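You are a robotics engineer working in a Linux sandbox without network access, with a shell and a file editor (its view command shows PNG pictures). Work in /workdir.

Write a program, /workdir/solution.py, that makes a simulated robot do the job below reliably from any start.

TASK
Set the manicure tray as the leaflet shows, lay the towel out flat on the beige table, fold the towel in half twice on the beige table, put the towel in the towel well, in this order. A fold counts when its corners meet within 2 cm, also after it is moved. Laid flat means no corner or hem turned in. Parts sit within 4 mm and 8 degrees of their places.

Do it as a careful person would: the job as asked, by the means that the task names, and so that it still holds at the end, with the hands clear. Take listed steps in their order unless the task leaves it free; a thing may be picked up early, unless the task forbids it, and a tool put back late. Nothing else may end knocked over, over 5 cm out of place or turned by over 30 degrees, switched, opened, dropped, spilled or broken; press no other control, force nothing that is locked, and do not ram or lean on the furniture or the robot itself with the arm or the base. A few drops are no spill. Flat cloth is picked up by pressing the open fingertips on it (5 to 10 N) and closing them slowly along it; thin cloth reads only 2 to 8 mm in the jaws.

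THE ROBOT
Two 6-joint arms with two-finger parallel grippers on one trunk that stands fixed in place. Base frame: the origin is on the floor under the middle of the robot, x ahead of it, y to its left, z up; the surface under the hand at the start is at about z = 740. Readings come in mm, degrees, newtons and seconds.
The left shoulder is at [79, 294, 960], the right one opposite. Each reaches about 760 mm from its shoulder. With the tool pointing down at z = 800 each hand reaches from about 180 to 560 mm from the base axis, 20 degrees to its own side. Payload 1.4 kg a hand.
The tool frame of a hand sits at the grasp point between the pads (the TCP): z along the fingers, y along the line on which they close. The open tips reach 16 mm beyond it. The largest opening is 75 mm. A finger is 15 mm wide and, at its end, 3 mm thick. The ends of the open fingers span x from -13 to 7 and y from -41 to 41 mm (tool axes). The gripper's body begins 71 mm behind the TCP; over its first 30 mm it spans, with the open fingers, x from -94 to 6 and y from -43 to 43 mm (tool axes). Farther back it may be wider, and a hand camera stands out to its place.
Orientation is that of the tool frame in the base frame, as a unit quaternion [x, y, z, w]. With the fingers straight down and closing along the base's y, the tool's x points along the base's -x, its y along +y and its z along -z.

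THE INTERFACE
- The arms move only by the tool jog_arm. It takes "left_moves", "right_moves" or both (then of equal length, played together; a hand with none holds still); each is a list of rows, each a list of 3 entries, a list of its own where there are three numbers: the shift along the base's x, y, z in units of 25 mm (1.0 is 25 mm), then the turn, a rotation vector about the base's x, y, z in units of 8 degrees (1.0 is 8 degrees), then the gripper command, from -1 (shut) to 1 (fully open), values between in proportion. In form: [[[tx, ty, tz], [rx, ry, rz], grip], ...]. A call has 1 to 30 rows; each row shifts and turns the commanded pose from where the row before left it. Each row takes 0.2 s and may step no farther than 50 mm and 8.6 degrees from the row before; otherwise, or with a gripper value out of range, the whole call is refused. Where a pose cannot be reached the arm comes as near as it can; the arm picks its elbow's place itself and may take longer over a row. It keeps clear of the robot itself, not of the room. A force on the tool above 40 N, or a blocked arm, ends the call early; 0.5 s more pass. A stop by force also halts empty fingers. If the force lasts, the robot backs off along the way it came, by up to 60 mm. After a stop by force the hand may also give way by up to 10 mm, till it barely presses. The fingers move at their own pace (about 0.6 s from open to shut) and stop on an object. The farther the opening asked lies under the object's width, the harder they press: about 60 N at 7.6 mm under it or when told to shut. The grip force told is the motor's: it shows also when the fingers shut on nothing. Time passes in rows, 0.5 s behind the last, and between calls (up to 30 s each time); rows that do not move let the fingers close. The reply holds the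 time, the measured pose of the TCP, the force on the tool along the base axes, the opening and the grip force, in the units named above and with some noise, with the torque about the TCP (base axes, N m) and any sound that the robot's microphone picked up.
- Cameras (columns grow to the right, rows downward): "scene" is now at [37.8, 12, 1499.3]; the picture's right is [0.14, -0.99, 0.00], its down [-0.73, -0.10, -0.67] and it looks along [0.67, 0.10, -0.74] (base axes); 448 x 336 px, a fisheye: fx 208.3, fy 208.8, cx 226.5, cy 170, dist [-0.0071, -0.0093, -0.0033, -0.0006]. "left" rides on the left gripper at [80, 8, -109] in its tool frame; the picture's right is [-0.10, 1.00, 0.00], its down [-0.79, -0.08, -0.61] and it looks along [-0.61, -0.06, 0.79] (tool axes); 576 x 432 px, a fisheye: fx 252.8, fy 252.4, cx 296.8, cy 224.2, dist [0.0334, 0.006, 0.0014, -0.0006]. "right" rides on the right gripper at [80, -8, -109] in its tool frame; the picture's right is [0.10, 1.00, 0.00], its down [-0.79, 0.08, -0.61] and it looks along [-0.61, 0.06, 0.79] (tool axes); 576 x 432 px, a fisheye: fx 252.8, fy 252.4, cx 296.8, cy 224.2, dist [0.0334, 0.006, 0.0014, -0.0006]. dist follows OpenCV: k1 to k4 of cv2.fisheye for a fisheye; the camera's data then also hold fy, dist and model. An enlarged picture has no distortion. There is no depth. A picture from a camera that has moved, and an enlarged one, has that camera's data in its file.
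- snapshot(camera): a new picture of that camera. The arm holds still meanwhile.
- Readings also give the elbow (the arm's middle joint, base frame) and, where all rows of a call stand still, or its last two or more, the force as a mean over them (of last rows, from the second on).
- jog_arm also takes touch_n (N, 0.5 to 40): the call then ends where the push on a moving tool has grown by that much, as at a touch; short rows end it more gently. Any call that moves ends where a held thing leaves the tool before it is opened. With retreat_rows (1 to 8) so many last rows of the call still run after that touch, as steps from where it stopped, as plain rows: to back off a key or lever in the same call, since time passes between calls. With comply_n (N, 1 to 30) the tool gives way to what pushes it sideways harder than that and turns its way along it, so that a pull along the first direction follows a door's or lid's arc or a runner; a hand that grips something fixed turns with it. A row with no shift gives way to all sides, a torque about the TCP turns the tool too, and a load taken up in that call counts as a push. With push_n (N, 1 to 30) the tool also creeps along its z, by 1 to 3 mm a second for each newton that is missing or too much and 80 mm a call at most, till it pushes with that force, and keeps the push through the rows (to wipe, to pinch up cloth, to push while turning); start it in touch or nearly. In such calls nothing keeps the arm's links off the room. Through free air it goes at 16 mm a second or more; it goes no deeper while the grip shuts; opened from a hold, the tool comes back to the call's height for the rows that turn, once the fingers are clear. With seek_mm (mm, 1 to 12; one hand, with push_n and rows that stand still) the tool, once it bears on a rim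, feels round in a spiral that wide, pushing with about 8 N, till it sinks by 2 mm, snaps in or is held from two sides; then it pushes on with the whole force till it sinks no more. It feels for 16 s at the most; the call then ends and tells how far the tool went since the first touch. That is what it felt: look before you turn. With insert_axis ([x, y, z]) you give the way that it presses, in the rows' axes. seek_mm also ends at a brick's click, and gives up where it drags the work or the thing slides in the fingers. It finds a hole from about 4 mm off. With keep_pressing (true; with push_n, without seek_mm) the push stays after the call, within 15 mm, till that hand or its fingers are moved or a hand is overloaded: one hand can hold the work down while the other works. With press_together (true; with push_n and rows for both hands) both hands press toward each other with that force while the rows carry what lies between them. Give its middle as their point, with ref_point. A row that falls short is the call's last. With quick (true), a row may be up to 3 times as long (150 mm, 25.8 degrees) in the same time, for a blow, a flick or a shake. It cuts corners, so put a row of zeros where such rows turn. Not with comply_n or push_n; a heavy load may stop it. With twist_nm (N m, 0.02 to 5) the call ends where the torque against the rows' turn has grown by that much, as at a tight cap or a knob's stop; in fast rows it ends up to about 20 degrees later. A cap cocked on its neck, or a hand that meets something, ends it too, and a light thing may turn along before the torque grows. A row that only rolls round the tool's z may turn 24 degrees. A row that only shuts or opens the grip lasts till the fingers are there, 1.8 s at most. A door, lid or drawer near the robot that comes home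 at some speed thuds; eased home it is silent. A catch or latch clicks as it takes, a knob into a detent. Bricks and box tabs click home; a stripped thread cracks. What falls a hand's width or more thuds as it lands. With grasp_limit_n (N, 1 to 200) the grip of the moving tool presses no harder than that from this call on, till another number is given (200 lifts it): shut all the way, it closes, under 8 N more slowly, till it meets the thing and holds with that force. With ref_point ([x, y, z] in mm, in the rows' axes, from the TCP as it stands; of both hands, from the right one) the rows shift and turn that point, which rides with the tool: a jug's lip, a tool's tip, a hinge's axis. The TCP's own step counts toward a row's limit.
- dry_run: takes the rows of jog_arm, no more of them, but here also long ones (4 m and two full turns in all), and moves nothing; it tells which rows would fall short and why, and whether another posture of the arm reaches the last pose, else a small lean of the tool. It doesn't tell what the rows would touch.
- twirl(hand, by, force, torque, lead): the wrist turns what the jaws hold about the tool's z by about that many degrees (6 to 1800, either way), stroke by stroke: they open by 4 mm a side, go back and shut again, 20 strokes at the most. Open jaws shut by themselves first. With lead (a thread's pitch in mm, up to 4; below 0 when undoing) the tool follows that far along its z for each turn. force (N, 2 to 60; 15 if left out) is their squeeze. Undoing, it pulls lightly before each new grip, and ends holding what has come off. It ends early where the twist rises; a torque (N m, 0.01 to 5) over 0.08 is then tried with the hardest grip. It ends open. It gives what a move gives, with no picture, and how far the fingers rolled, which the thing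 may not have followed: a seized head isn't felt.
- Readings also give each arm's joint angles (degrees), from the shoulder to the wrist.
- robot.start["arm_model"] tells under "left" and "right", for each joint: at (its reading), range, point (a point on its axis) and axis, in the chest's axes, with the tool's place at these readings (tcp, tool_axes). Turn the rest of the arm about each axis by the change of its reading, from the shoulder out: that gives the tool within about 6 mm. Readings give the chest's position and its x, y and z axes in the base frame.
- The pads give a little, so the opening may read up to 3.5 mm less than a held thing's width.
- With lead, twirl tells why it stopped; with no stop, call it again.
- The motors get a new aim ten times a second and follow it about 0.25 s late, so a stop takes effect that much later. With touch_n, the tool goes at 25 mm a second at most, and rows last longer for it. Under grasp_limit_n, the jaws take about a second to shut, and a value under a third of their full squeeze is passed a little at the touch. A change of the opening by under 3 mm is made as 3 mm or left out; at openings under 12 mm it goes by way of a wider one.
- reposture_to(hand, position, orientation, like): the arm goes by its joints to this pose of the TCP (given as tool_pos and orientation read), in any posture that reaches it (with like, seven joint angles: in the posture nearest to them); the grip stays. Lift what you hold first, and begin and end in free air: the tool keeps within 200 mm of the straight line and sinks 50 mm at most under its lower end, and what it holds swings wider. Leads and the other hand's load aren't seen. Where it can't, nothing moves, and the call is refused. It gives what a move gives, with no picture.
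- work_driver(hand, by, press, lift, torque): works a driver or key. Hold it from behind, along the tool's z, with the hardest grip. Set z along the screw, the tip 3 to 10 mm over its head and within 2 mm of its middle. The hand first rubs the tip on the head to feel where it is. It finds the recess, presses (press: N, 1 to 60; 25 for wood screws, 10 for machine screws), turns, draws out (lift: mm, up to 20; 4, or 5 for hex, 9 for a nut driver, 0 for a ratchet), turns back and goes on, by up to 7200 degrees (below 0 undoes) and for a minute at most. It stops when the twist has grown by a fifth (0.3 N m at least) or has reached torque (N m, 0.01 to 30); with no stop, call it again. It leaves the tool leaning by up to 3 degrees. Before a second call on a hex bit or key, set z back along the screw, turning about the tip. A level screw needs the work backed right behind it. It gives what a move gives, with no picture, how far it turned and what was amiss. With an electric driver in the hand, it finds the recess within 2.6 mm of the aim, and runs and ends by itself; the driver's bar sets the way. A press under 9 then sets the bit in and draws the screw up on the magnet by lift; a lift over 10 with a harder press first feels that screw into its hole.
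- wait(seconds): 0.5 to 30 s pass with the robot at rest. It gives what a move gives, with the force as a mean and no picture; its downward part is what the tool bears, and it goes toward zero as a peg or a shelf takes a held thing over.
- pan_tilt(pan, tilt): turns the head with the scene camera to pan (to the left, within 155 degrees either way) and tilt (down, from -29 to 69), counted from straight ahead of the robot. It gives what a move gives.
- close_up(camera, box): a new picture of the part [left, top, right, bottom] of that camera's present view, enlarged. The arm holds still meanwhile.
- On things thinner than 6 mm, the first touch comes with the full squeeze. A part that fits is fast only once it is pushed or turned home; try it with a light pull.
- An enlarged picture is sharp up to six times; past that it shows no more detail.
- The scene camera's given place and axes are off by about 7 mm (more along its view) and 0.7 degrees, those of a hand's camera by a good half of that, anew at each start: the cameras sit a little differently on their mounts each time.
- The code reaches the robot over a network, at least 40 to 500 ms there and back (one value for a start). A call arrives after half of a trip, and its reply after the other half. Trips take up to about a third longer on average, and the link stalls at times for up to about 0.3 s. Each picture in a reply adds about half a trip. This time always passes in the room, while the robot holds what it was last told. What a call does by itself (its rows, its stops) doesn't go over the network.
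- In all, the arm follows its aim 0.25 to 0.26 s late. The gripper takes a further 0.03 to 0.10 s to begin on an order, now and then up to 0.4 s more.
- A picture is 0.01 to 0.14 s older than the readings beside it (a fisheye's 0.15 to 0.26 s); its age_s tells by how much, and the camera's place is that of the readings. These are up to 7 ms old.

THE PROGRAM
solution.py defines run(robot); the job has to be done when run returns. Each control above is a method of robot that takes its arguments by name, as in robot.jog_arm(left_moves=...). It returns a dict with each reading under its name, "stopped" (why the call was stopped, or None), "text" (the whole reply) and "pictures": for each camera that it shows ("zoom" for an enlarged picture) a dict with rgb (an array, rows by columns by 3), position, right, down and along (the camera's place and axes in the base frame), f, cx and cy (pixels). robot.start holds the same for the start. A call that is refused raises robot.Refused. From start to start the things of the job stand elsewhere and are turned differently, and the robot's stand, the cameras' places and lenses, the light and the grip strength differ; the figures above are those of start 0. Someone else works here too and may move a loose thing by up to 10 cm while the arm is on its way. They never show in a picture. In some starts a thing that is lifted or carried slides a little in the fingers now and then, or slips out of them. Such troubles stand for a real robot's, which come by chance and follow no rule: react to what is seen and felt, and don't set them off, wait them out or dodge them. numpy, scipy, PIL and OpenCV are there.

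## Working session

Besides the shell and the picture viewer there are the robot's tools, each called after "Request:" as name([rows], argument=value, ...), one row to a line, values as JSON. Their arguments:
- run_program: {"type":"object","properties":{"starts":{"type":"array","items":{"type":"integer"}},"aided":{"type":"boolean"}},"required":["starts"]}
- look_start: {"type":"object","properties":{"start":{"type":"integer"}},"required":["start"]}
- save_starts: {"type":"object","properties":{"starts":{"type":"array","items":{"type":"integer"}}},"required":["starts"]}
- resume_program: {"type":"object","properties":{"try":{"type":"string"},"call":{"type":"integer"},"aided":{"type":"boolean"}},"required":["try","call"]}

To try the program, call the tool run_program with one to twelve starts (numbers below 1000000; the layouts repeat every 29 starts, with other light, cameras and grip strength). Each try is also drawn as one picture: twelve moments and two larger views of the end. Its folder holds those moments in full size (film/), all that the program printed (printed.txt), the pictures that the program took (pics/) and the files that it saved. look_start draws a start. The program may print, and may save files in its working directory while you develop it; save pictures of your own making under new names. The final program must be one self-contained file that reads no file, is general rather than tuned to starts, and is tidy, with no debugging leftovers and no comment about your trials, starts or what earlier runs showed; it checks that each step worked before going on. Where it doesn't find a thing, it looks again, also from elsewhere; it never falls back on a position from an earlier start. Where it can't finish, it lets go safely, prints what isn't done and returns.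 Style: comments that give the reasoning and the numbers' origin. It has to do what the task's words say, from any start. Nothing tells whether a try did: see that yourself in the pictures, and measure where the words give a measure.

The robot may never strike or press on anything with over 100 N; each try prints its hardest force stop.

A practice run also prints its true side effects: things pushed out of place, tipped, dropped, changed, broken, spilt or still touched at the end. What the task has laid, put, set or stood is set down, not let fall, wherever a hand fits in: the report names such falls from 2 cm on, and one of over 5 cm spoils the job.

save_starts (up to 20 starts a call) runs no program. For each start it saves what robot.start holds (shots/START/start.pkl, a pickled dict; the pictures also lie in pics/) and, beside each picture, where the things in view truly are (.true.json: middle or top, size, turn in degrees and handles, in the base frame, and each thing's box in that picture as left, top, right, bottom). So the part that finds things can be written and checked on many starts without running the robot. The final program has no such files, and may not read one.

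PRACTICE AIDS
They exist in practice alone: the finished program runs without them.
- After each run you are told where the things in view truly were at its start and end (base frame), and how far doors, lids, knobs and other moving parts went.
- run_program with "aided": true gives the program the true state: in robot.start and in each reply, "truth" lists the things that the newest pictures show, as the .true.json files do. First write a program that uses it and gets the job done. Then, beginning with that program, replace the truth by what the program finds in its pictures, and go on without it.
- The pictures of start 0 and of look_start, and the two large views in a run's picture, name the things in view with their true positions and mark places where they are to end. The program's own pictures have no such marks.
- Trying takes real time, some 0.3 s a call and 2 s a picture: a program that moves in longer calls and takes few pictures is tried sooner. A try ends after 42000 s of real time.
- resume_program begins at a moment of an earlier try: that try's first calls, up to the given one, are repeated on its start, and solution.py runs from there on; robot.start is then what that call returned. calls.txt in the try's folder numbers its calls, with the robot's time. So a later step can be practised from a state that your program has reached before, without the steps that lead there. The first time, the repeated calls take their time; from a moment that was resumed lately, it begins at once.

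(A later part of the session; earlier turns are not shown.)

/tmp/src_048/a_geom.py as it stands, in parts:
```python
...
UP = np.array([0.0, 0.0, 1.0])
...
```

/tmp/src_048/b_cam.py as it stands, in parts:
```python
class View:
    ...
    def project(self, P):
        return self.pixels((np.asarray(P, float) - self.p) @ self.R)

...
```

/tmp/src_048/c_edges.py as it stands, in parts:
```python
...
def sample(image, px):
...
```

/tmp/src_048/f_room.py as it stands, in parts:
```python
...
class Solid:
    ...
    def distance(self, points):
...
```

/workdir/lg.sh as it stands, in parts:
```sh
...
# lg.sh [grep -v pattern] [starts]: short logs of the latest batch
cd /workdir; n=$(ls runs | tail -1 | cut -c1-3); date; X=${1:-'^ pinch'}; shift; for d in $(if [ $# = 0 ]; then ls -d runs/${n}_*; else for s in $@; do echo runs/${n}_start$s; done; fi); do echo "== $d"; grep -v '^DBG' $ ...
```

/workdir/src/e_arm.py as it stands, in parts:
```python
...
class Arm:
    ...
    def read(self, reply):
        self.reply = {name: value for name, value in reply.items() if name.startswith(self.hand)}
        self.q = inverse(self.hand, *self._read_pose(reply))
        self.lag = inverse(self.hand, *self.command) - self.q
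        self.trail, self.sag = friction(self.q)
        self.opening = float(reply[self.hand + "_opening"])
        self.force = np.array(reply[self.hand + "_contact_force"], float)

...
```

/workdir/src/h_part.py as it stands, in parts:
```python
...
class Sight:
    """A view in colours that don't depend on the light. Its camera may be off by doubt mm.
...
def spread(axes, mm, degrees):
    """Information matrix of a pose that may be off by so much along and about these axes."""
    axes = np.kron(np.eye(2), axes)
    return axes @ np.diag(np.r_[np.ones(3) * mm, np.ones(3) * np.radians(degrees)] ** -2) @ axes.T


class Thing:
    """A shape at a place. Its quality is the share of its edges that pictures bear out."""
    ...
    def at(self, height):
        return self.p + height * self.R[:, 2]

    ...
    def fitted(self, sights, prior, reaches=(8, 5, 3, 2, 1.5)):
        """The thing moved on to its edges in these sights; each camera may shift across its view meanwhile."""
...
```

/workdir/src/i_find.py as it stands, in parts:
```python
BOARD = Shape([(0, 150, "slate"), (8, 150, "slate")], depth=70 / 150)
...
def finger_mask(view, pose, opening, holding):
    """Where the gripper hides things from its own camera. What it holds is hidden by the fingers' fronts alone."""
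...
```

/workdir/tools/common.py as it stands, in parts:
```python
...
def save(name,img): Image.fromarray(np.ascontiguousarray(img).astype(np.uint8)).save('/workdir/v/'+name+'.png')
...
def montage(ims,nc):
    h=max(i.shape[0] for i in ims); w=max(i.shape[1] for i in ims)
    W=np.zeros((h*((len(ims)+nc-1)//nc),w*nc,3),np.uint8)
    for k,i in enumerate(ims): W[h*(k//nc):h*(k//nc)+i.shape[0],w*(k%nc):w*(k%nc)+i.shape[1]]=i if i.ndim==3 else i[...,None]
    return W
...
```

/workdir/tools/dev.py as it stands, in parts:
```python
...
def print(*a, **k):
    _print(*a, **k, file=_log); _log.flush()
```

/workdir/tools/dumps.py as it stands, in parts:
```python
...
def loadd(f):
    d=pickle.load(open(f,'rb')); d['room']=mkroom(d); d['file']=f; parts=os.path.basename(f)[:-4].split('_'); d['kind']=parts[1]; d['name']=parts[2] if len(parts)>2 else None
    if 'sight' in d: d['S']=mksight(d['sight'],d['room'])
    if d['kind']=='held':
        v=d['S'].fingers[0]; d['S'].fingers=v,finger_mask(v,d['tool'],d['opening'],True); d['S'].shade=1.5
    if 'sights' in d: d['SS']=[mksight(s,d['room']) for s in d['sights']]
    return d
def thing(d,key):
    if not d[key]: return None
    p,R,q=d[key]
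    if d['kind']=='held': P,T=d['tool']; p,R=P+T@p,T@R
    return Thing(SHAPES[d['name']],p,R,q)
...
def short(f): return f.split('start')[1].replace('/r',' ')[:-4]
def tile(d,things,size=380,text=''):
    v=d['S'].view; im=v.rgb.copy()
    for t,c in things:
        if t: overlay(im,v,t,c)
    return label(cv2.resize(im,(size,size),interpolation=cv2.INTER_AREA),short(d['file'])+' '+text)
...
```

```bash
cd /workdir; for d in runs/050_*; do echo "== $d"; awk '/^(lotion|cleanser|block|file|cup|jar|pot|pusher) t /{p=($1=="block"||$1=="file")} p' $d/log.txt | grep -E "^(block|file)|lower|  in|rise" | sed -E 's/ +/ /g; s/ call [0-9]+//' | cut -c1-75 | head -16 | tr '\n' '|'; echo; done | cut -c1-900; grep -E "salon file|file holder|pusher holder|cuticle pusher|board" v/all.txt | head -24 | cut -c1-200
```

```text
== runs/050_start0
block t 281 right cost 15 lean 30 width 25/43 | rise [-1.8 0.2 10.7]| lower False [3.1 0.5 4.3] [-3. -0. 6.]| lower True [4.1 0.2 2. ] [3. 1. 7.]| lower False [ 8.5 1.6 10.7] [ 1. -1. 8.]| lower False [1.8 1.8 6.2] [-1. -2. 8.]| lower True [1.5 1.8 2.4] [-0. -0. 3.]| lower True [1.7 1.4 2.5] [-1. -0. 4.]| in [2.7 2. 1.8] 0.0|file t 384 right cost 12 lean 30 width 4/34 | rise [-0.9 0.1 11.5]| lower True [-0.6 0.8 -1. ] [10. 3. 1.]| lower True [-0.6 0.8 0.9] [3. 0. 5.]| in [-2.3 42.9 7.3] 0.0| lower True [-0.2 -0.4 1.6] [ 0. -0. 2.]| lower True [0.3 0.1 1.9] [0. 0. 2.]|
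== runs/050_start1
block t 308 right cost 8 lean 15 width 25/43 | rise [-0.2 -0.6 16.1]| lower True [-0.5 9. -0.6] [2. 2. 7.]| lower False [ 0. 13. 5.6] [0. 4. 8.]| lower True [-0.2 0.1 1.9] [ 1. -1. 2.]| lower False [-1.1 5.4 4.6] [-2. 1. 7.]| lower False [0.1 2.9 7.6] [ 0. -0. 8.]| lower False [0.7 2.8 7.3] [-2. -1. 8.]| lower True [-1.5 0. 2.8] [-1. 1. 3.]| lower True [-0.9 0.3 2.8] [-2. -0. 7.]| in [-1.4 6.7 2.1] 0.0|file t 441 right cost 11 lean 15 width 4/34 | rise [-0.9 0.3 11.5]| lower False [14.8 -7.4 15.6] [ 2. -2. 10.]| lower False [16.3 -2.8 14.4] [ 6. 2. 13.]| lower False [13.8 2.2 15. ] [ 5. 1. 13.]|
== runs/050_start10
block t 311 right cost 19 lean 29 width 25/43 | rise [-2.2 0.3 13.9]| lower False [2.2 1.2 4.5] [ 1. -1. 7.]| lower True [-1.2 0.8 2. ] [-0. 1. 2.]| lower True [-0.8 0.8 2.3] [1. 1. 3.]| in [3.5 1.9 1.3] 0.0|file t 378 right cost 35 lean 29 width 16/34 | rise [-0.4 0.2 12.6]| lower False [2.2 1.7 5.7] [ 2. 1. 10.]| lower True [ 0.9 0.2 -0.6] [ 1. -0. 2.]| lower True [1. 0.6 0.2] [-1. -0. 4.]| in [ 3.7 2. -0.6] 0.0|file t 534 right cost 32 lean 23 width 16/34 | rise [-0.4 -0. 10.7]| lower False [-2.1 -0.4 6.6] [ 3. 1. 12.]| lower True [-1.4 -0.2 3.2] [ 2. 0. 10.]|
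== runs/050_start13
file t 169 right cost 34 lean 30 width 16/34 | rise [-0.7 -0.4 11.7]| lower True [-0.1 0.5 2. ] [0. 1. 2.]| lower True [-0.3 0.5 1.8] [0. 1. 4.]| in [-0.4 1.2 0.6] 0.0|block t 229 right cost 33 lean 62 width 25/43 STOP0| rise [ 0.6 0. 12.8]| lower True [-0.7 -2.1 -1.6] [ 1. -0. 4.]| lower True [-1.1 -2.6 -1.1] [ 2. -0. 3.]| in [-0.7 -1.6 -1.8] 0.0|block t 341 right cost 5 lean 14 width 25/43 | rise [-2. -0.7 12.6]| lower False [ 3.3 -0.8 4.1] [ 1. -0. 9.]| lower True [ 1.5 -1.4 3.7] [ 1. -1. 8.]| lower False [14.1 -0.7 8.1] [ 2. -1. 8.]| lower True [-1. -0.4 2.9] [-0. -1. 9.]|
== runs/050_start16
block t 228 right cost 21 lean 29 width 25/43 | rise [-1.6 0.6 13.3]| lower False [3. 1.9 4. ] [-1. -1. 8.]| lower True [3.4 1.6 2.8] [2. 1. 7.]| lower False [10.6 4. 9.7] [ 1. -1. 6.]| lower False [3. 2.8 7.1] [-1. -1. 7.]| lower False [3.7 1. 6.7] [-0. -0. 7.]| lower True [ 0.8 -0.2 -0.6] [2. 1. 2.]| lower True [1.4 0.2 2.9] [-5. -4. 6.]| in [7.7 2.1 1.9] 0.0|file t 359 right cost 36 lean 29 width 16/34 | rise [-0.6 -0.6 12.6]| lower False [6.2 0.8 5.4] [2. 1. 9.]| lower False [5.6 1.3 5.1] [3. 1. 8.]| lower False [2.3 1.1 6.6] [-1. -0. 9.]| lower True [ 0.9 -0.2 2.1] [-0. 2. 3.]|
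== runs/050_start19
block t 217 right cost 20 lean 29 width 25/43 | rise [-1.6 0.2 14.5]| lower True [ 4.2 -0.2 3.1] [-1. 0. 7.]| lower False [10.2 -0.7 11.2] [-2. -3. 8.]| lower True [-0.3 -2.3 1. ] [0. 0. 4.]| lower True [ 0.1 -0.9 2.9] [ 0. -0. 4.]| in [ 4.2 -1.5 2.2] 0.0|file t 315 right cost 13 lean 30 width 4/34 | rise [ 0.1 0. 10.8]| lower False [-2.3 -0.6 5.2] [ 5. 1. 12.]| lower True [-1.4 -2.3 -2. ] [1. 0. 3.]| lower True [-1.6 -1.1 -0.3] [ 2. -1. 5.]| in [-1.8 1.5 -1.4] 0.0|
== runs/050_start20
file t 151 right cost 9 lean 15 width 4/34 | rise [-0. 0.3 12.4]| lower True [-1.2 0.6 -0.7] [-3. -0. 0.]| lower True [-0.2 0.2 2.5] [ 0. -0. 2.]| in [-0.4 0.1 1.5] 0.0|block t 203 right cost 45 lean -45 width 25/43 STOP0| rise [-2.2 0.1 11. ]| lower True [-0.2 0.7 1.3] [-1. 1. 1.]| lower True [-0.4 0.3 1.5] [-1. 1. 2.]| in [-0.2 0.4 0.5] 0.0|block t 260 right cost 8 lean 15 width 25/43 | rise [-1.1 -1.7 12.4]| lower True [ 0.8 -0.5 3.3] [0. 0. 8.]| lower False [ 1. 12.3 6.8] [-2. 0. 7.]| lower True [0.9 0.8 2.8] [ 1. -1. 2.]| lower False [-0.2 8.4 4.9] [-4. -1. 7.]|
== runs/050_start25
block t 223 right cost 47 lean 62 width 25/43 | rise [-1.5 0.1 12.4]| lower False [2. 2.6 5. ] [-9. -4. 6.]| lower True [-0.3 1.2 1.3] [-4. -2. 2.]| lower True [0. 1.1 2.6] [-1. 0. 2.]| in [0. 4.8 2.2] 0.0|file t 318 right cost 73 lean 61 width 16/34 STOP90| rise [-0.8 0.2 12.5]| lower True [ 0.2 -1. 0.3] [ 0. -0. 2.]| lower True [ 0.2 -1. 0.2] [-0. 1. 2.]| in [ 0.4 -1. 13.8] 14.70082956117949|file t 385 right cost 90 lean 75 width 16/34 |file t 412 right cost 106 lean 75 width 16/34 STOP90| lower True [-1.4 0.5 0.4] [1. 0. 2.]| rise [-2.5 -1.2 10.4]| lower True [-0.8 0.3 0.5] [-1. 1. 2.]|
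== runs/050_start27
block t 82 right cost 12 lean 15 width 25/43 | rise [-1.4 -0.5 11.4]| lower True [ 1.7 -1.1 3.2] [ 1. -1. 8.]| lower False [ 8.6 -2.1 9.4] [ 1. -2. 10.]| lower True [ 0.7 -0.1 2.4] [-0. 0. 3.]| lower False [ 5.6 -0.9 4.1] [ 1. -1. 7.]| lower True [-0.6 -0.2 2.1] [ 0. -2. 3.]| lower False [ 7.1 -1.8 9. ] [ 1. -1. 8.]| lower True [0.7 0.1 2. ] [ 1. -0. 2.]| lower True [0.6 0.3 3. ] [-1. -2. 5.]| in [1.7 0.6 2.1] 0.0|file t 282 right cost 31 lean 29 width 16/34 | rise [-0.5 -0.1 11.4]| lower True [-0.2 0.1 1.7] [0. 0. 2.]| lower True [-0.8 -0.1 1.7] [0. 1. 3.]| in [-0.4 -0. 0.3] 0.0|
== runs/050_start3
block t 154 right cost 25 lean 30 width 25/43 | rise [-3.3 -0.9 12.1]| lower True [-1.6 -0.1 0.9] [0. 0. 2.]| lower True [-1.4 -1.1 0.1] [-0. -0. 3.]| in [-1.3 -1.4 -1. ] 0.0|block t 219 right cost 32 lean 42 width 25/43 | rise [-1.8 -2.2 11.4]| lower False [1.8 1.3 4.8] [1. 1. 7.]| lower True [-0.8 -0.2 -1.9] [3. 0. 3.]| lower True [ 0.7 -0.4 2.9] [1. 1. 3.]| in [4.7 0.1 2.1] 0.0|file t 281 right cost 37 lean 30 width 16/34 | rise [-1.2 -0.6 11.6]| lower True [-0.6 -0.6 3.9] [7. 3. 3.]| lower True [ 5.5 -2.1 -2.6] [-3. -1. 5.]| in [ 4.7 -0.2 -2.7] 0.0|
== runs/050_start5
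block t 165 right cost 15 lean 30 width 25/43 | rise [-2.8 1. 12.1]| lower True [ 3.7 -1.4 3.9] [1. 0. 9.]| lower False [12.7 -3.5 9.4] [ 2. -2. 10.]| lower True [-1.2 -0.7 1.4] [-1. 1. 4.]| lower True [-0.5 -0.3 1.9] [-2. 1. 6.]| in [ 2.6 -1.7 1.5] 0.0|file t 262 right cost 10 lean 15 width 4/34 | rise [ 0.1 0.5 11.1]| lower True [ 0.2 -0.3 0.7] [-0. -1. 2.]| lower True [-0. 0.3 1.3] [ 1. -1. 5.]| in [1.1 0.2 0.1] 0.0|
== runs/050_start7
block t 190 right cost 9 lean 30 width 25/43 | rise [-1.7 -2.4 13.4]| lower False [2. 2.1 4.5] [-0. 0. 7.]| lower True [1.7 0.4 2.3] [ 1. -1. 8.]| lower False [10.6 5.2 8.8] [ 1. -0. 7.]| lower False [3.1 4.5 5.2] [-0. -2. 7.]| lower False [3.2 1.5 5.3] [ 0. -0. 7.]| lower False [2.9 1.5 5.5] [1. 0. 7.]| lower False [2.6 3. 8. ] [1. 1. 7.]| lower False [3. 3.1 6.5] [ 1. -2. 9.]| lower False [2.9 4.5 8.2] [1. 1. 8.]| lower True [-3.3 -3.1 -4.2] [-4. -4. 1.]| lower True [ 1.5 -0. 1.8] [-7. -6. 0.]| in [ 1.5 0. 12. ] 10.325868213756053|block t 434 left cost 65 lean -45 width 25/43 | rise [-0.9 0.6 13.2]|
   cuticle pusher {centre: [375, -295, 806], size: [12, 12, 112], yaw: -90, tilt: 0, foot_top_z: [750, 862]}
   manicure board {centre: [410, -255, 754], size: [140, 300, 28], yaw: -90, tilt: 0, foot_top_z: [740, 768]}
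   salon file {centre: [522, -215, 805], size: [16, 4, 110], yaw: -90, tilt: 3, foot_top_z: [750, 860]}
   cuticle pusher {centre: [379, -332, 806], size: [12, 12, 112], yaw: -88, tilt: 0, foot_top_z: [750, 862]}
   manicure board {centre: [413, -290, 754], size: [140, 300, 28], yaw: -88, tilt: 0, foot_top_z: [740, 768]}
   salon file {centre: [524, -246, 805], size: [16, 4, 110], yaw: -88, tilt: 2, foot_top_z: [750, 860]}
   cuticle pusher {centre: [319, -385, 806], size: [12, 12, 112], yaw: -89, tilt: 0, foot_top_z: [750, 862]}
   manicure board {centre: [354, -344, 754], size: [140, 300, 28], yaw: -89, tilt: 0, foot_top_z: [740, 768]}
   salon file {centre: [466, -303, 805], size: [16, 4, 110], yaw: -89, tilt: 2, foot_top_z: [750, 860]}
   cuticle pusher {centre: [425, -345, 806], size: [12, 12, 112], yaw: -90, tilt: 0, foot_top_z: [750, 862]}
   manicure board {centre: [460, -305, 754], size: [140, 300, 28], yaw: -90, tilt: 0, foot_top_z: [740, 768]}
   salon file {centre: [573, -265, 805], size: [16, 4, 110], yaw: -90, tilt: 2, foot_top_z: [750, 860]}
   cuticle pusher {centre: [375, -295, 806], size: [12, 12, 112], yaw: -90, tilt: 0, foot_top_z: [750, 862]}
   manicure board {centre: [410, -255, 754], size: [140, 300, 28], yaw: -90, tilt: 0, foot_top_z: [740, 768]}
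   salon file {centre: [523, -215, 805], size: [16, 4, 110], yaw: -90, tilt: 2, foot_top_z: [750, 860]}
   cuticle pusher {centre: [357, -392, 806], size: [12, 12, 112], yaw: -90, tilt: 0, foot_top_z: [750, 862]}
   manicure board {centre: [392, -352, 754], size: [140, 300, 28], yaw: -90, tilt: 0, foot_top_z: [740, 768]}
   salon file {centre: [505, -312, 805], size: [16, 4, 110], yaw: -90, tilt: 2, foot_top_z: [750, 860]}
   cuticle pusher {centre: [375, -295, 806], size: [12, 12, 112], yaw: -90, tilt: 0, foot_top_z: [750, 862]}
   manicure board {centre: [410, -255, 754], size: [140, 300, 28], yaw: -90, tilt: 0, foot_top_z: [740, 768]}
   salon file {centre: [523, -215, 805], size: [16, 4, 110], yaw: -90, tilt: 2, foot_top_z: [750, 860]}
   cuticle pusher {centre: [375, -295, 806], size: [12, 12, 112], yaw: -90, tilt: 0, foot_top_z: [750, 862]}
   manicure board {centre: [410, -255, 754], size: [140, 300, 28], yaw: -90, tilt: 0, foot_top_z: [740, 768]}
   salon file {centre: [523, -215, 805], size: [16, 4, 110], yaw: -90, tilt: 2, foot_top_z: [750, 860]}
```

```bash
cd /workdir; ls runs/050_start1 | head -40; ls runs/050_start1/pics | wc -l; cat runs/050_start1/calls.txt | sed -n 1,5p; grep -n "file" runs/050_start1/log.txt | head; cat /tmp/he.py; cat tools/dumps.py
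```

```text
calls.txt
film
film.png
log.txt
pics
printed.txt
r001_survey.pkl
r002_pick_lotion.pkl
r003_held_lotion.pkl
r004_held_lotion.pkl
r005_held_lotion.pkl
r006_pick_lotion.pkl
r007_pick_lotion.pkl
r008_held_lotion.pkl
r009_held_lotion.pkl
r010_held_lotion.pkl
r011_pick_lotion.pkl
r012_held_lotion.pkl
r013_held_lotion.pkl
r014_held_lotion.pkl
r015_pick_cleanser.pkl
r016_held_cleanser.pkl
r017_held_cleanser.pkl
r018_held_cleanser.pkl
r019_pick_block.pkl
r020_held_block.pkl
r021_held_block.pkl
r022_held_block.pkl
r023_held_block.pkl
r024_held_block.pkl
r025_held_block.pkl
r026_held_block.pkl
r027_held_block.pkl
r028_held_block.pkl
r029_pick_file.pkl
r030_pick_file.pkl
r031_pick_file.pkl
r032_held_file.pkl
r033_held_file.pkl
r034_held_file.pkl
652
1 1.2 s pan_tilt
2 1.4 s dry_run
3 5.5 s jog_arm
4 6.4 s reposture_to
5 6.6 s dry_run
51:file t 441 call 379 right cost 11 lean 15 width 4/34 
83: found file [-4, 1, 2] tilt 86/85 q 0.50
88:file t 685 call 604 right cost 116 lean 90 width 16/34 STOP90
100:file t 792 call 705 right cost 81 lean 75 width 16/34 
exec(open('/workdir/tools/dumps.py').read())
np.set_printoptions(precision=1,suppress=True)
for name in sys.argv[1:]:
  print('==',name)
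  for r in sorted(glob.glob('runs/%s_start*'%os.environ.get('B','050'))):
    fs=sorted(glob.glob(r+'/r*_%s.pkl'%name)); fs=[f for f in fs if '_held_' in f][:int(os.environ.get('N',3))]; out=[]
    for f in fs:
        d=pickle.load(open(f,'rb')); d.update(kind='held',name=name); P,T=d['tool']; t=d['truth'][NAMES[name]]; c=minep(d,t['centre']); ah=unit(at(-T[:,0],0))
        for key in ('guess','found') if f==fs[0] else ('found',):
            g=thing(d,key); e=g.middle-c; out.append('%s (%.0f %.0f %.0f) tilt %.0f/%d'%(key[0],e@ah,e@np.cross(UP,ah),e[2],g.tilt,t['tilt']))
    print(r.split('start')[1],' | '.join(out))
exec(open('/workdir/tools/common.py').read())
def mksight(d,room):
    f=d['fingers']; return Sight(asview(d['view']),d['table'],room,d['doubt'],f and (asview(f[0]),f[1].astype(np.float32)))
def mkroom(d):
    room=Room({})
    for k,v in d['solids'].items():
        s=object.__new__(Solid); s.__dict__.update(v); room.solids[k]=s
    return room
def loadd(f):
    d=pickle.load(open(f,'rb')); d['room']=mkroom(d); d['file']=f; parts=os.path.basename(f)[:-4].split('_'); d['kind']=parts[1]; d['name']=parts[2] if len(parts)>2 else None
    if 'sight' in d: d['S']=mksight(d['sight'],d['room'])
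    if d['kind']=='held':
        v=d['S'].fingers[0]; d['S'].fingers=v,finger_mask(v,d['tool'],d['opening'],True); d['S'].shade=1.5
    if 'sights' in d: d['SS']=[mksight(s,d['room']) for s in d['sights']]
    return d
def thing(d,key):
    if not d[key]: return None
    p,R,q=d[key]
    if d['kind']=='held': P,T=d['tool']; p,R=P+T@p,T@R
    return Thing(SHAPES[d['name']],p,R,q)
def minep(d,p):
    t=d['truth']['manicure tray']; return rz(d['tray'][2]-t['yaw'])@(np.array(p,float)-[t['centre'][0],t['centre'][1],0])+[d['tray'][0],d['tray'][1],0]
def label(im,s): cv2.putText(im,s,(3,14),0,.45,(0,0,0),3); cv2.putText(im,s,(3,14),0,.45,(255,255,255),1); return im
def short(f): return f.split('start')[1].replace('/r',' ')[:-4]
def tile(d,things,size=380,text=''):
    v=d['S'].view; im=v.rgb.copy()
    for t,c in things:
        if t: overlay(im,v,t,c)
    return label(cv2.resize(im,(size,size),interpolation=cv2.INTER_AREA),short(d['file'])+' '+text)
if sys.argv[0].endswith("dumps.py"):
    ims=[]
    for f in sys.argv[2:]:
        d=loadd(f); t=thing(d,'found'); ims.append(tile(d,[(t or thing(d,'guess'),(0,255,0))],int(os.environ.get('SZ',380)),'q%.2f'%t.quality if t else ''))
    save('m',montage(ims,int(sys.argv[1])))
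```

```bash
cd /workdir; N=2 python /tmp/he.py block file lotion; ls runs/050_start*/r*_held_block.pkl | awk -F/ '!s[$2]++' | head -12 > /tmp/l.txt; SZ=400 python tools/dumps.py 4 $(cat /tmp/l.txt)
```

```text
== block
0 g (3 -1 -2) tilt 1/1 | f (4 -1 -1) tilt 1/1 | f (2 2 -1) tilt 1/1
1 g (3 2 -1) tilt 1/0 | f (4 3 -3) tilt 1/0 | f (5 1 -2) tilt 1/0
10 g (2 -1 -1) tilt 0/0 | f (3 -0 -1) tilt 1/0 | f (4 -0 -1) tilt 1/1
13 g (-1 0 -1) tilt 0/0 | f (0 0 -1) tilt 1/0 | f (4 0 -2) tilt 1/1
16 g (-1 -2 -2) tilt 1/1 | f (0 -1 -2) tilt 1/1 | f (2 -1 -1) tilt 1/1
19 g (4 -0 0) tilt 0/0 | f (6 0 0) tilt 1/0 | f (3 0 0) tilt 1/1
20 g (5 -0 -0) tilt 89/91 | f (6 0 0) tilt 90/91 | f (1 -0 -7) tilt 2/177
25 g (2 -4 -1) tilt 90/90 | f (1 -3 -1) tilt 88/90 | f (2 1 -1) tilt 2/177
27 g (2 -1 -2) tilt 1/0 | f (3 -1 -3) tilt 1/0 | f (1 0 -2) tilt 0/0
3 g (3 -0 1) tilt 1/0 | f (4 1 2) tilt 1/0 | f (5 -1 -2) tilt 48/49
5 g (2 3 -1) tilt 0/1 | f (4 3 -0) tilt 1/1 | f (4 1 0) tilt 1/0
7 g (2 1 -1) tilt 1/0 | f (3 2 -0) tilt 0/0 | f (4 1 -1) tilt 1/2
== file
0 g (2 -0 -2) tilt 0/0 | f (2 -0 1) tilt 1/0 | f (3 0 1) tilt 0/1
1 g (2 0 0) tilt 1/1 | f (2 1 1) tilt 2/1 | f (5 4 -1) tilt 5/7
10 g (3 -0 -0) tilt 0/2 | f (3 -0 0) tilt 2/2 | f (2 1 -0) tilt 0/0
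13 g (-1 1 -1) tilt 0/2 | f (0 1 -0) tilt 2/2 | f (3 -0 -0) tilt 0/0
16 g (-0 -0 0) tilt 0/2 | f (1 -0 0) tilt 3/2 | f (-0 -1 -1) tilt 0/1
19 g (3 -1 -2) tilt 0/0 | f (2 -1 -1) tilt 1/0 | f (2 -1 0) tilt 0/1
20 g (1 -0 0) tilt 0/0 | f (2 0 1) tilt 0/0 | f (2 -1 1) tilt 0/0
25 g (1 1 1) tilt 0/3 | f (2 2 1) tilt 1/3 | f (1 1 -1) tilt 89/88
27 g (-2 -2 -0) tilt 0/2 | f (-1 -2 -1) tilt 2/2 | f (0 1 1) tilt 0/0
3 g (2 1 -0) tilt 0/1 | f (3 1 2) tilt 1/1 | f (4 2 2) tilt 0/1
5 g (-1 3 -1) tilt 1/1 | f (-0 3 -1) tilt 1/1 | f (3 1 1) tilt 0/0
7 g (3 -2 0) tilt 1/1 | f (3 -1 -0) tilt 1/1 | f (3 1 0) tilt 0/0
== lotion
0 g (3 1 0) tilt 78/78 | f (3 2 -0) tilt 77/78 | f (2 2 -1) tilt 90/90
1 g (0 3 10) tilt 90/90 | f (1 4 -1) tilt 90/90 | f (2 1 -1) tilt 90/91
10 g (1 -0 -0) tilt 2/1 | f (1 1 0) tilt 2/1 | f (2 1 1) tilt 1/1
13 g (2 1 -0) tilt 2/1 | f (3 2 -1) tilt 2/1 | f (3 1 -1) tilt 1/1
16 g (-2 -2 -1) tilt 0/0 | f (-1 -1 -1) tilt 0/0 | f (1 -0 1) tilt 1/1
19 g (1 -5 -1) tilt 1/0 | f (1 -4 -1) tilt 0/0 | f (0 1 1) tilt 1/1
20 g (3 -1 1) tilt 1/1 | f (3 -1 0) tilt 1/1 | f (3 -1 1) tilt 1/1
25 g (5 2 1) tilt 1/1 | f (5 3 1) tilt 2/1 | f (1 1 -1) tilt 1/0
27 g (-1 1 1) tilt 1/1 | f (-0 1 -0) tilt 2/1 | f (-0 1 -1) tilt 1/0
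3 g (2 3 -0) tilt 1/1 | f (3 4 0) tilt 1/1 | f (2 0 -0) tilt 1/1
5 g (3 2 -1) tilt 2/2 | f (5 3 -1) tilt 2/2 | f (3 2 -0) tilt 1/0
7 g (4 1 1) tilt 2/1 | f (4 1 1) tilt 2/1 | f (7 -0 0) tilt 1/0
```

View /workdir/v/m.png

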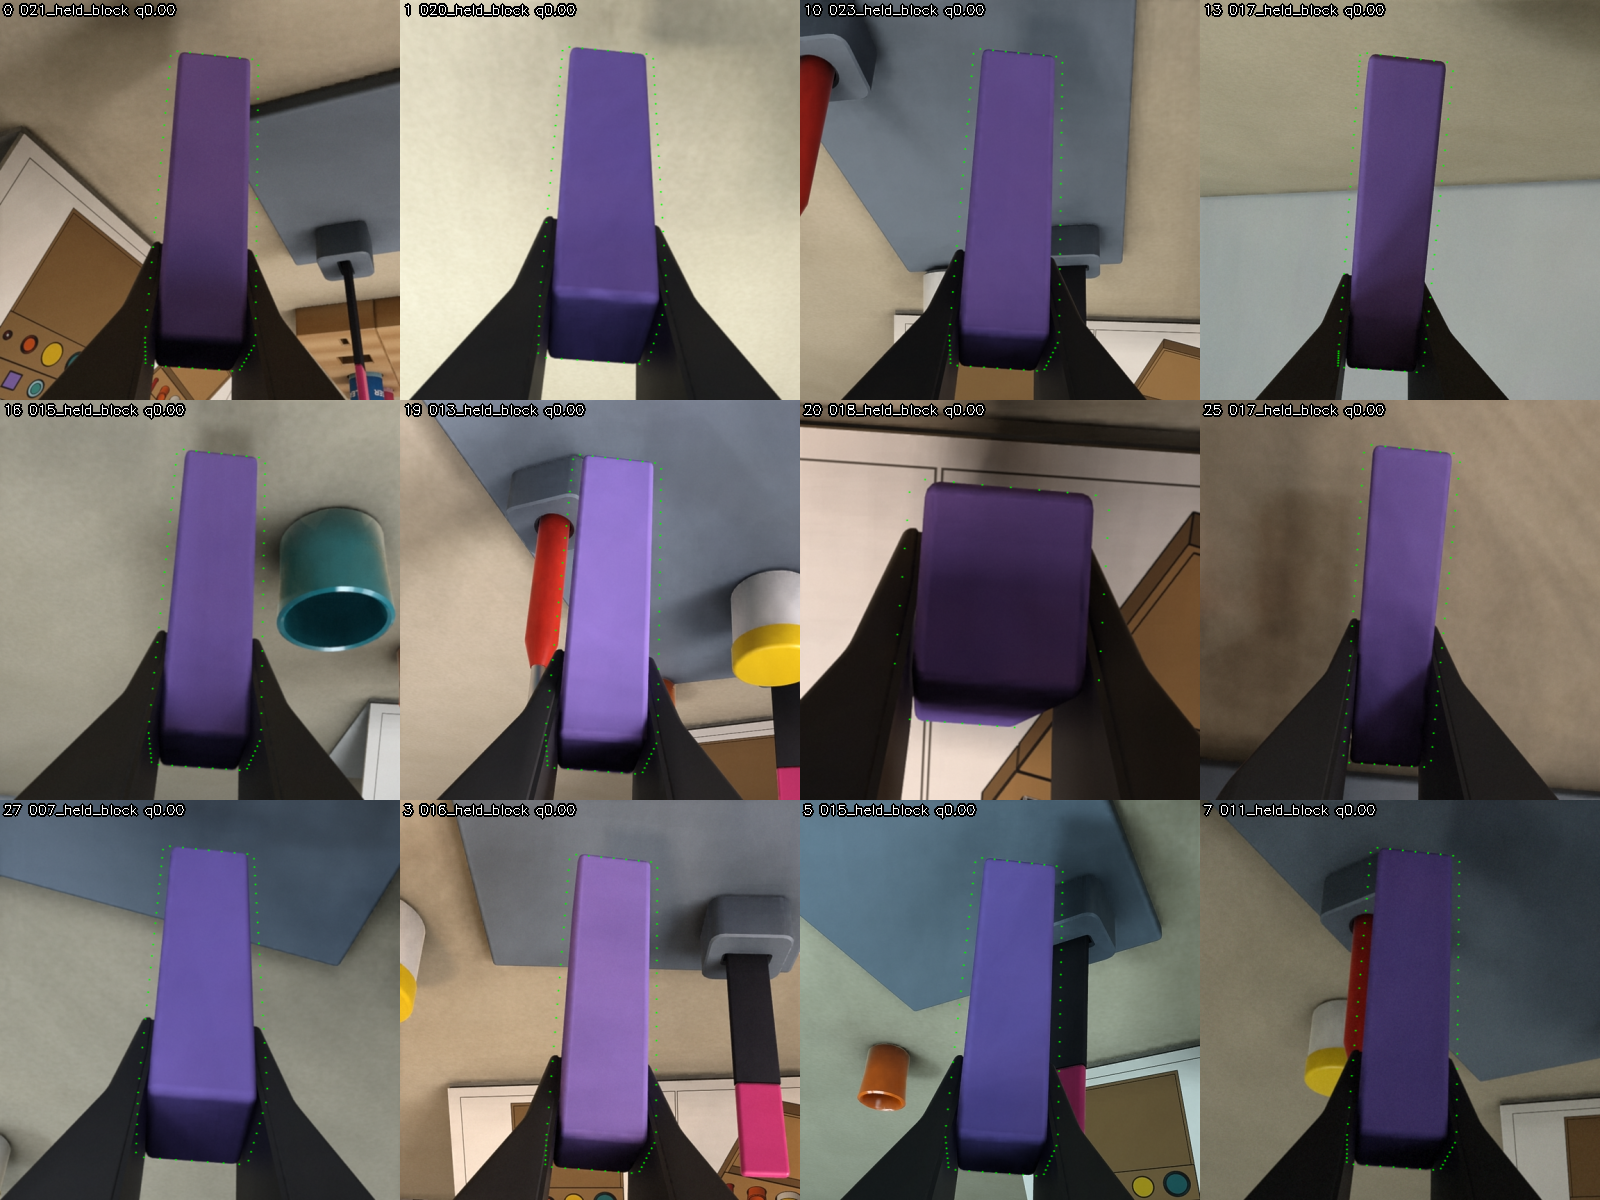

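```bash
cd /workdir; (ls runs/050_start*/r*_held_file.pkl | awk -F/ '!s[$2]++'; ls runs/0{48,49,50}_start*/r*_held_pusher.pkl | awk -F/ '!s[$2]++' | head -3) > /tmp/l.txt; cat > /tmp/t.py <<'E'
exec(open('/workdir/tools/dumps.py').read())
np.set_printoptions(precision=2,suppress=True)
ims=[]
for f in open('/tmp/l.txt').read().split():
    d=loadd(f); t=thing(d,'guess'); S=d['S']
    c=[np.median(sample(S.image,S.view.project(np.array([t.at(z) for z in zs]))),0) for zs in (np.arange(4,9.),np.arange(26,36.))]
    print(short(f),c[0],c[1],np.abs(c[0]-c[1]).max().round(2))
    ims.append(tile(d,[],300))
save('m',montage(ims,5))
E
python /tmp/t.py
```

```text
0 030_held_file [-1.73 -1.78 -1.81] [-1.74 -1.77 -1.78] 0.03
1 032_held_file [-2.3  -2.34 -2.39] [-2.04 -2.07 -2.14] 0.27
10 029_held_file [-1.67 -1.67 -1.59] [-1.6  -1.6  -1.53] 0.08
13 013_held_file [-1.78 -1.73 -1.62] [-1.62 -1.6  -1.5 ] 0.16
16 024_held_file [-1.9  -1.9  -1.88] [-1.81 -1.83 -1.78] 0.1
19 020_held_file [-1.75 -1.84 -1.93] [-1.76 -1.84 -1.95] 0.02
20 013_held_file [-1.66 -1.73 -1.79] [-1.61 -1.67 -1.71] 0.08
25 022_held_file [-1.47 -1.48 -1.4 ] [-1.43 -1.47 -1.41] 0.04
27 023_held_file [-1.83 -1.82 -1.75] [-1.68 -1.7  -1.64] 0.15
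3 027_held_file [-1.45 -1.45 -1.35] [-1.33 -1.35 -1.26] 0.12
5 023_held_file [-1.57 -1.59 -1.5 ] [-1.5  -1.5  -1.43] 0.08
7 043_held_file [-1.72 -1.72 -1.67] [-1.66 -1.65 -1.65] 0.07
5 051_held_pusher [-0.25 -1.58 -1.8 ] [-0.15 -1.48 -1.77] 0.09ls: cannot access 'runs/048_start*/r*_held_pusher.pkl': No such file or directory
ls: cannot access 'runs/049_start*/r*_held_pusher.pkl': No such file or directory
```

View /workdir/v/m.png

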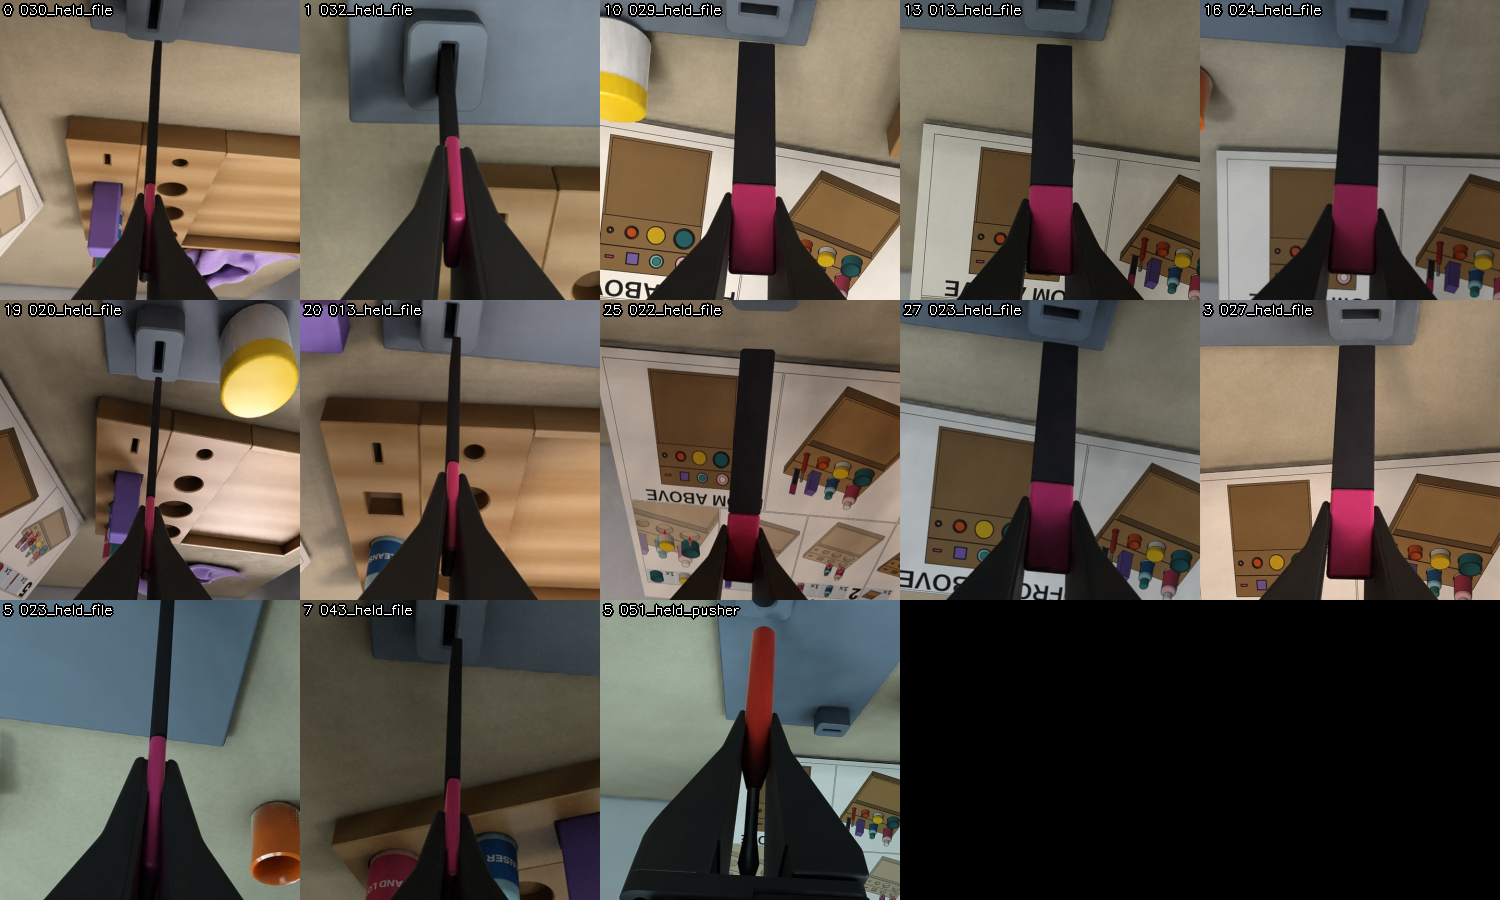

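```bash
cd /workdir; cat > /tmp/t.py <<'E'
exec(open('/workdir/tools/dumps.py').read())
np.set_printoptions(precision=1,suppress=True)
def wide(d):
    S=d['S']; return Sight(S.fingers[0],S.table,d['room'],2.0,S.fingers)
for r in sorted(glob.glob('runs/04[789]_start*')+glob.glob('runs/050_start*')):
  fs=sorted(glob.glob(r+'/r*_*_*.pkl'))
  for a,b in zip(fs[:-1],fs[1:]):
    if ('pick_file' in a and 'held_file' in b) or ('pick_pusher' in a and 'held_pusher' in b):
        A,B=loadd(a),loadd(b); s=A['room'].solids['board']; board=Thing(BOARD,s.centre-4*UP,s.R)
        if not A['found'] or thing(A,'found').tilt>20 or s.distance(thing(A,'found').p)>10: continue
        B['S'].fingers=B['S'].fingers[0],finger_mask(B['S'].fingers[0],B['tool'],B['opening'],False)
        pr=spread(np.eye(3),(6,6,.1),(.1,.1,2))
        f0=board.fitted([wide(A)],pr,(8,5,3,2)); f1=f0.fitted([wide(B)],pr,(8,5,3,2)); f2=f0.fitted([wide(B)],spread(np.eye(3),(4,4,20),(6,6,2)),(14,10,8,5,3,2))
        f3=board.fitted([wide(B)],pr,(8,5,3,2))
        print(r[5:8],short(b),'%.2f %.2f'%(f0.quality,f1.quality),f1.p-f0.p,'| %.2f'%f2.quality,'tilt %.1f'%f2.tilt,'| %.2f'%f3.quality,f3.p-board.p,'board z',B['truth']['manicure board']['foot_top_z'])
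E
python /tmp/t.py
```

```text
047 1 025_held_file 0.49 0.49 [-0.7  0.7 -0. ] | 0.50 tilt 0.6 | 0.50 [-1.7  1.2 -0. ] board z [740.0, 768.0]
047 20 032_held_file 0.34 0.43 [-1.  -1.4 -0. ] | 0.40 tilt 3.7 | 0.44 [-1.8 -0.2 -0. ] board z [740.0, 768.0]
047 25 034_held_file 0.51 0.49 [-0.2 -1.2 -0. ] | 0.49 tilt 0.2 | 0.49 [-3.2 -0.9 -0. ] board z [740.0, 768.0]
047 3 046_held_file 0.53 0.52 [-0.7 -0.2  0. ] | 0.52 tilt 0.2 | 0.52 [-1.9 -0.6  0. ] board z [740.0, 768.0]
050 0 030_held_file 0.50 0.47 [-0.4 -0.5 -0. ] | 0.46 tilt 0.8 | 0.46 [-3.2  0.7 -0. ] board z [740.0, 768.0]
050 1 032_held_file 0.38 0.05 [ 3.7 -0.9  0. ] | 0.17 tilt 8.3 | 0.04 [ 3. -2.  0.] board z [740.0, 814.0]
050 10 029_held_file 0.56 0.55 [-0.3 -0.5  0. ] | 0.55 tilt 0.2 | 0.55 [-5.  -1.2  0. ] board z [740.0, 768.0]
050 13 013_held_file 0.44 0.57 [-0.6  0.  -0. ] | 0.57 tilt 0.5 | 0.57 [-2.5  1.4 -0. ] board z [740.0, 768.0]
050 16 024_held_file 0.51 0.48 [ 1.1 -0.1 -0. ] | 0.48 tilt 0.6 | 0.48 [-0.9 -0.9 -0. ] board z [740.0, 768.0]
050 19 020_held_file 0.32 0.24 [-0.7 -1.  -0. ] | 0.25 tilt 0.3 | 0.24 [-2.   1.6 -0. ] board z [740.0, 768.0]
050 20 013_held_file 0.39 0.39 [-0.4  0.5 -0. ] | 0.39 tilt 0.2 | 0.39 [-1.9  2.  -0. ] board z [740.0, 768.0]
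050 25 022_held_file 0.56 0.47 [-0.3 -0.1 -0. ] | 0.35 tilt 3.8 | 0.47 [-3.   0.2 -0. ] board z [740.0, 768.0]
050 27 023_held_file 0.47 0.50 [-0.1  0.4 -0. ] | 0.51 tilt 1.1 | 0.50 [-2.5 -0.  -0. ] board z [740.0, 768.0]
050 3 027_held_file 0.49 0.54 [-0.2  0.1  0. ] | 0.55 tilt 0.4 | 0.55 [-2.1 -0.6  0. ] board z [740.0, 768.0]
050 5 023_held_file 0.55 0.61 [-2.4  0.2 -0. ] | 0.60 tilt 0.6 | 0.61 [-0.2  0.4 -0. ] board z [740.0, 768.0]
050 5 051_held_pusher 0.53 0.54 [ 1.  0. -0.] | 0.50 tilt 6.4 | 0.54 [ 2.3  1.2 -0. ] board z [740.0, 768.0]
050 7 043_held_file 0.46 0.51 [-0.3 -0.6 -0. ] | 0.54 tilt 0.8 | 0.51 [-2.9  1.5 -0. ] board z [740.0, 768.0]
```

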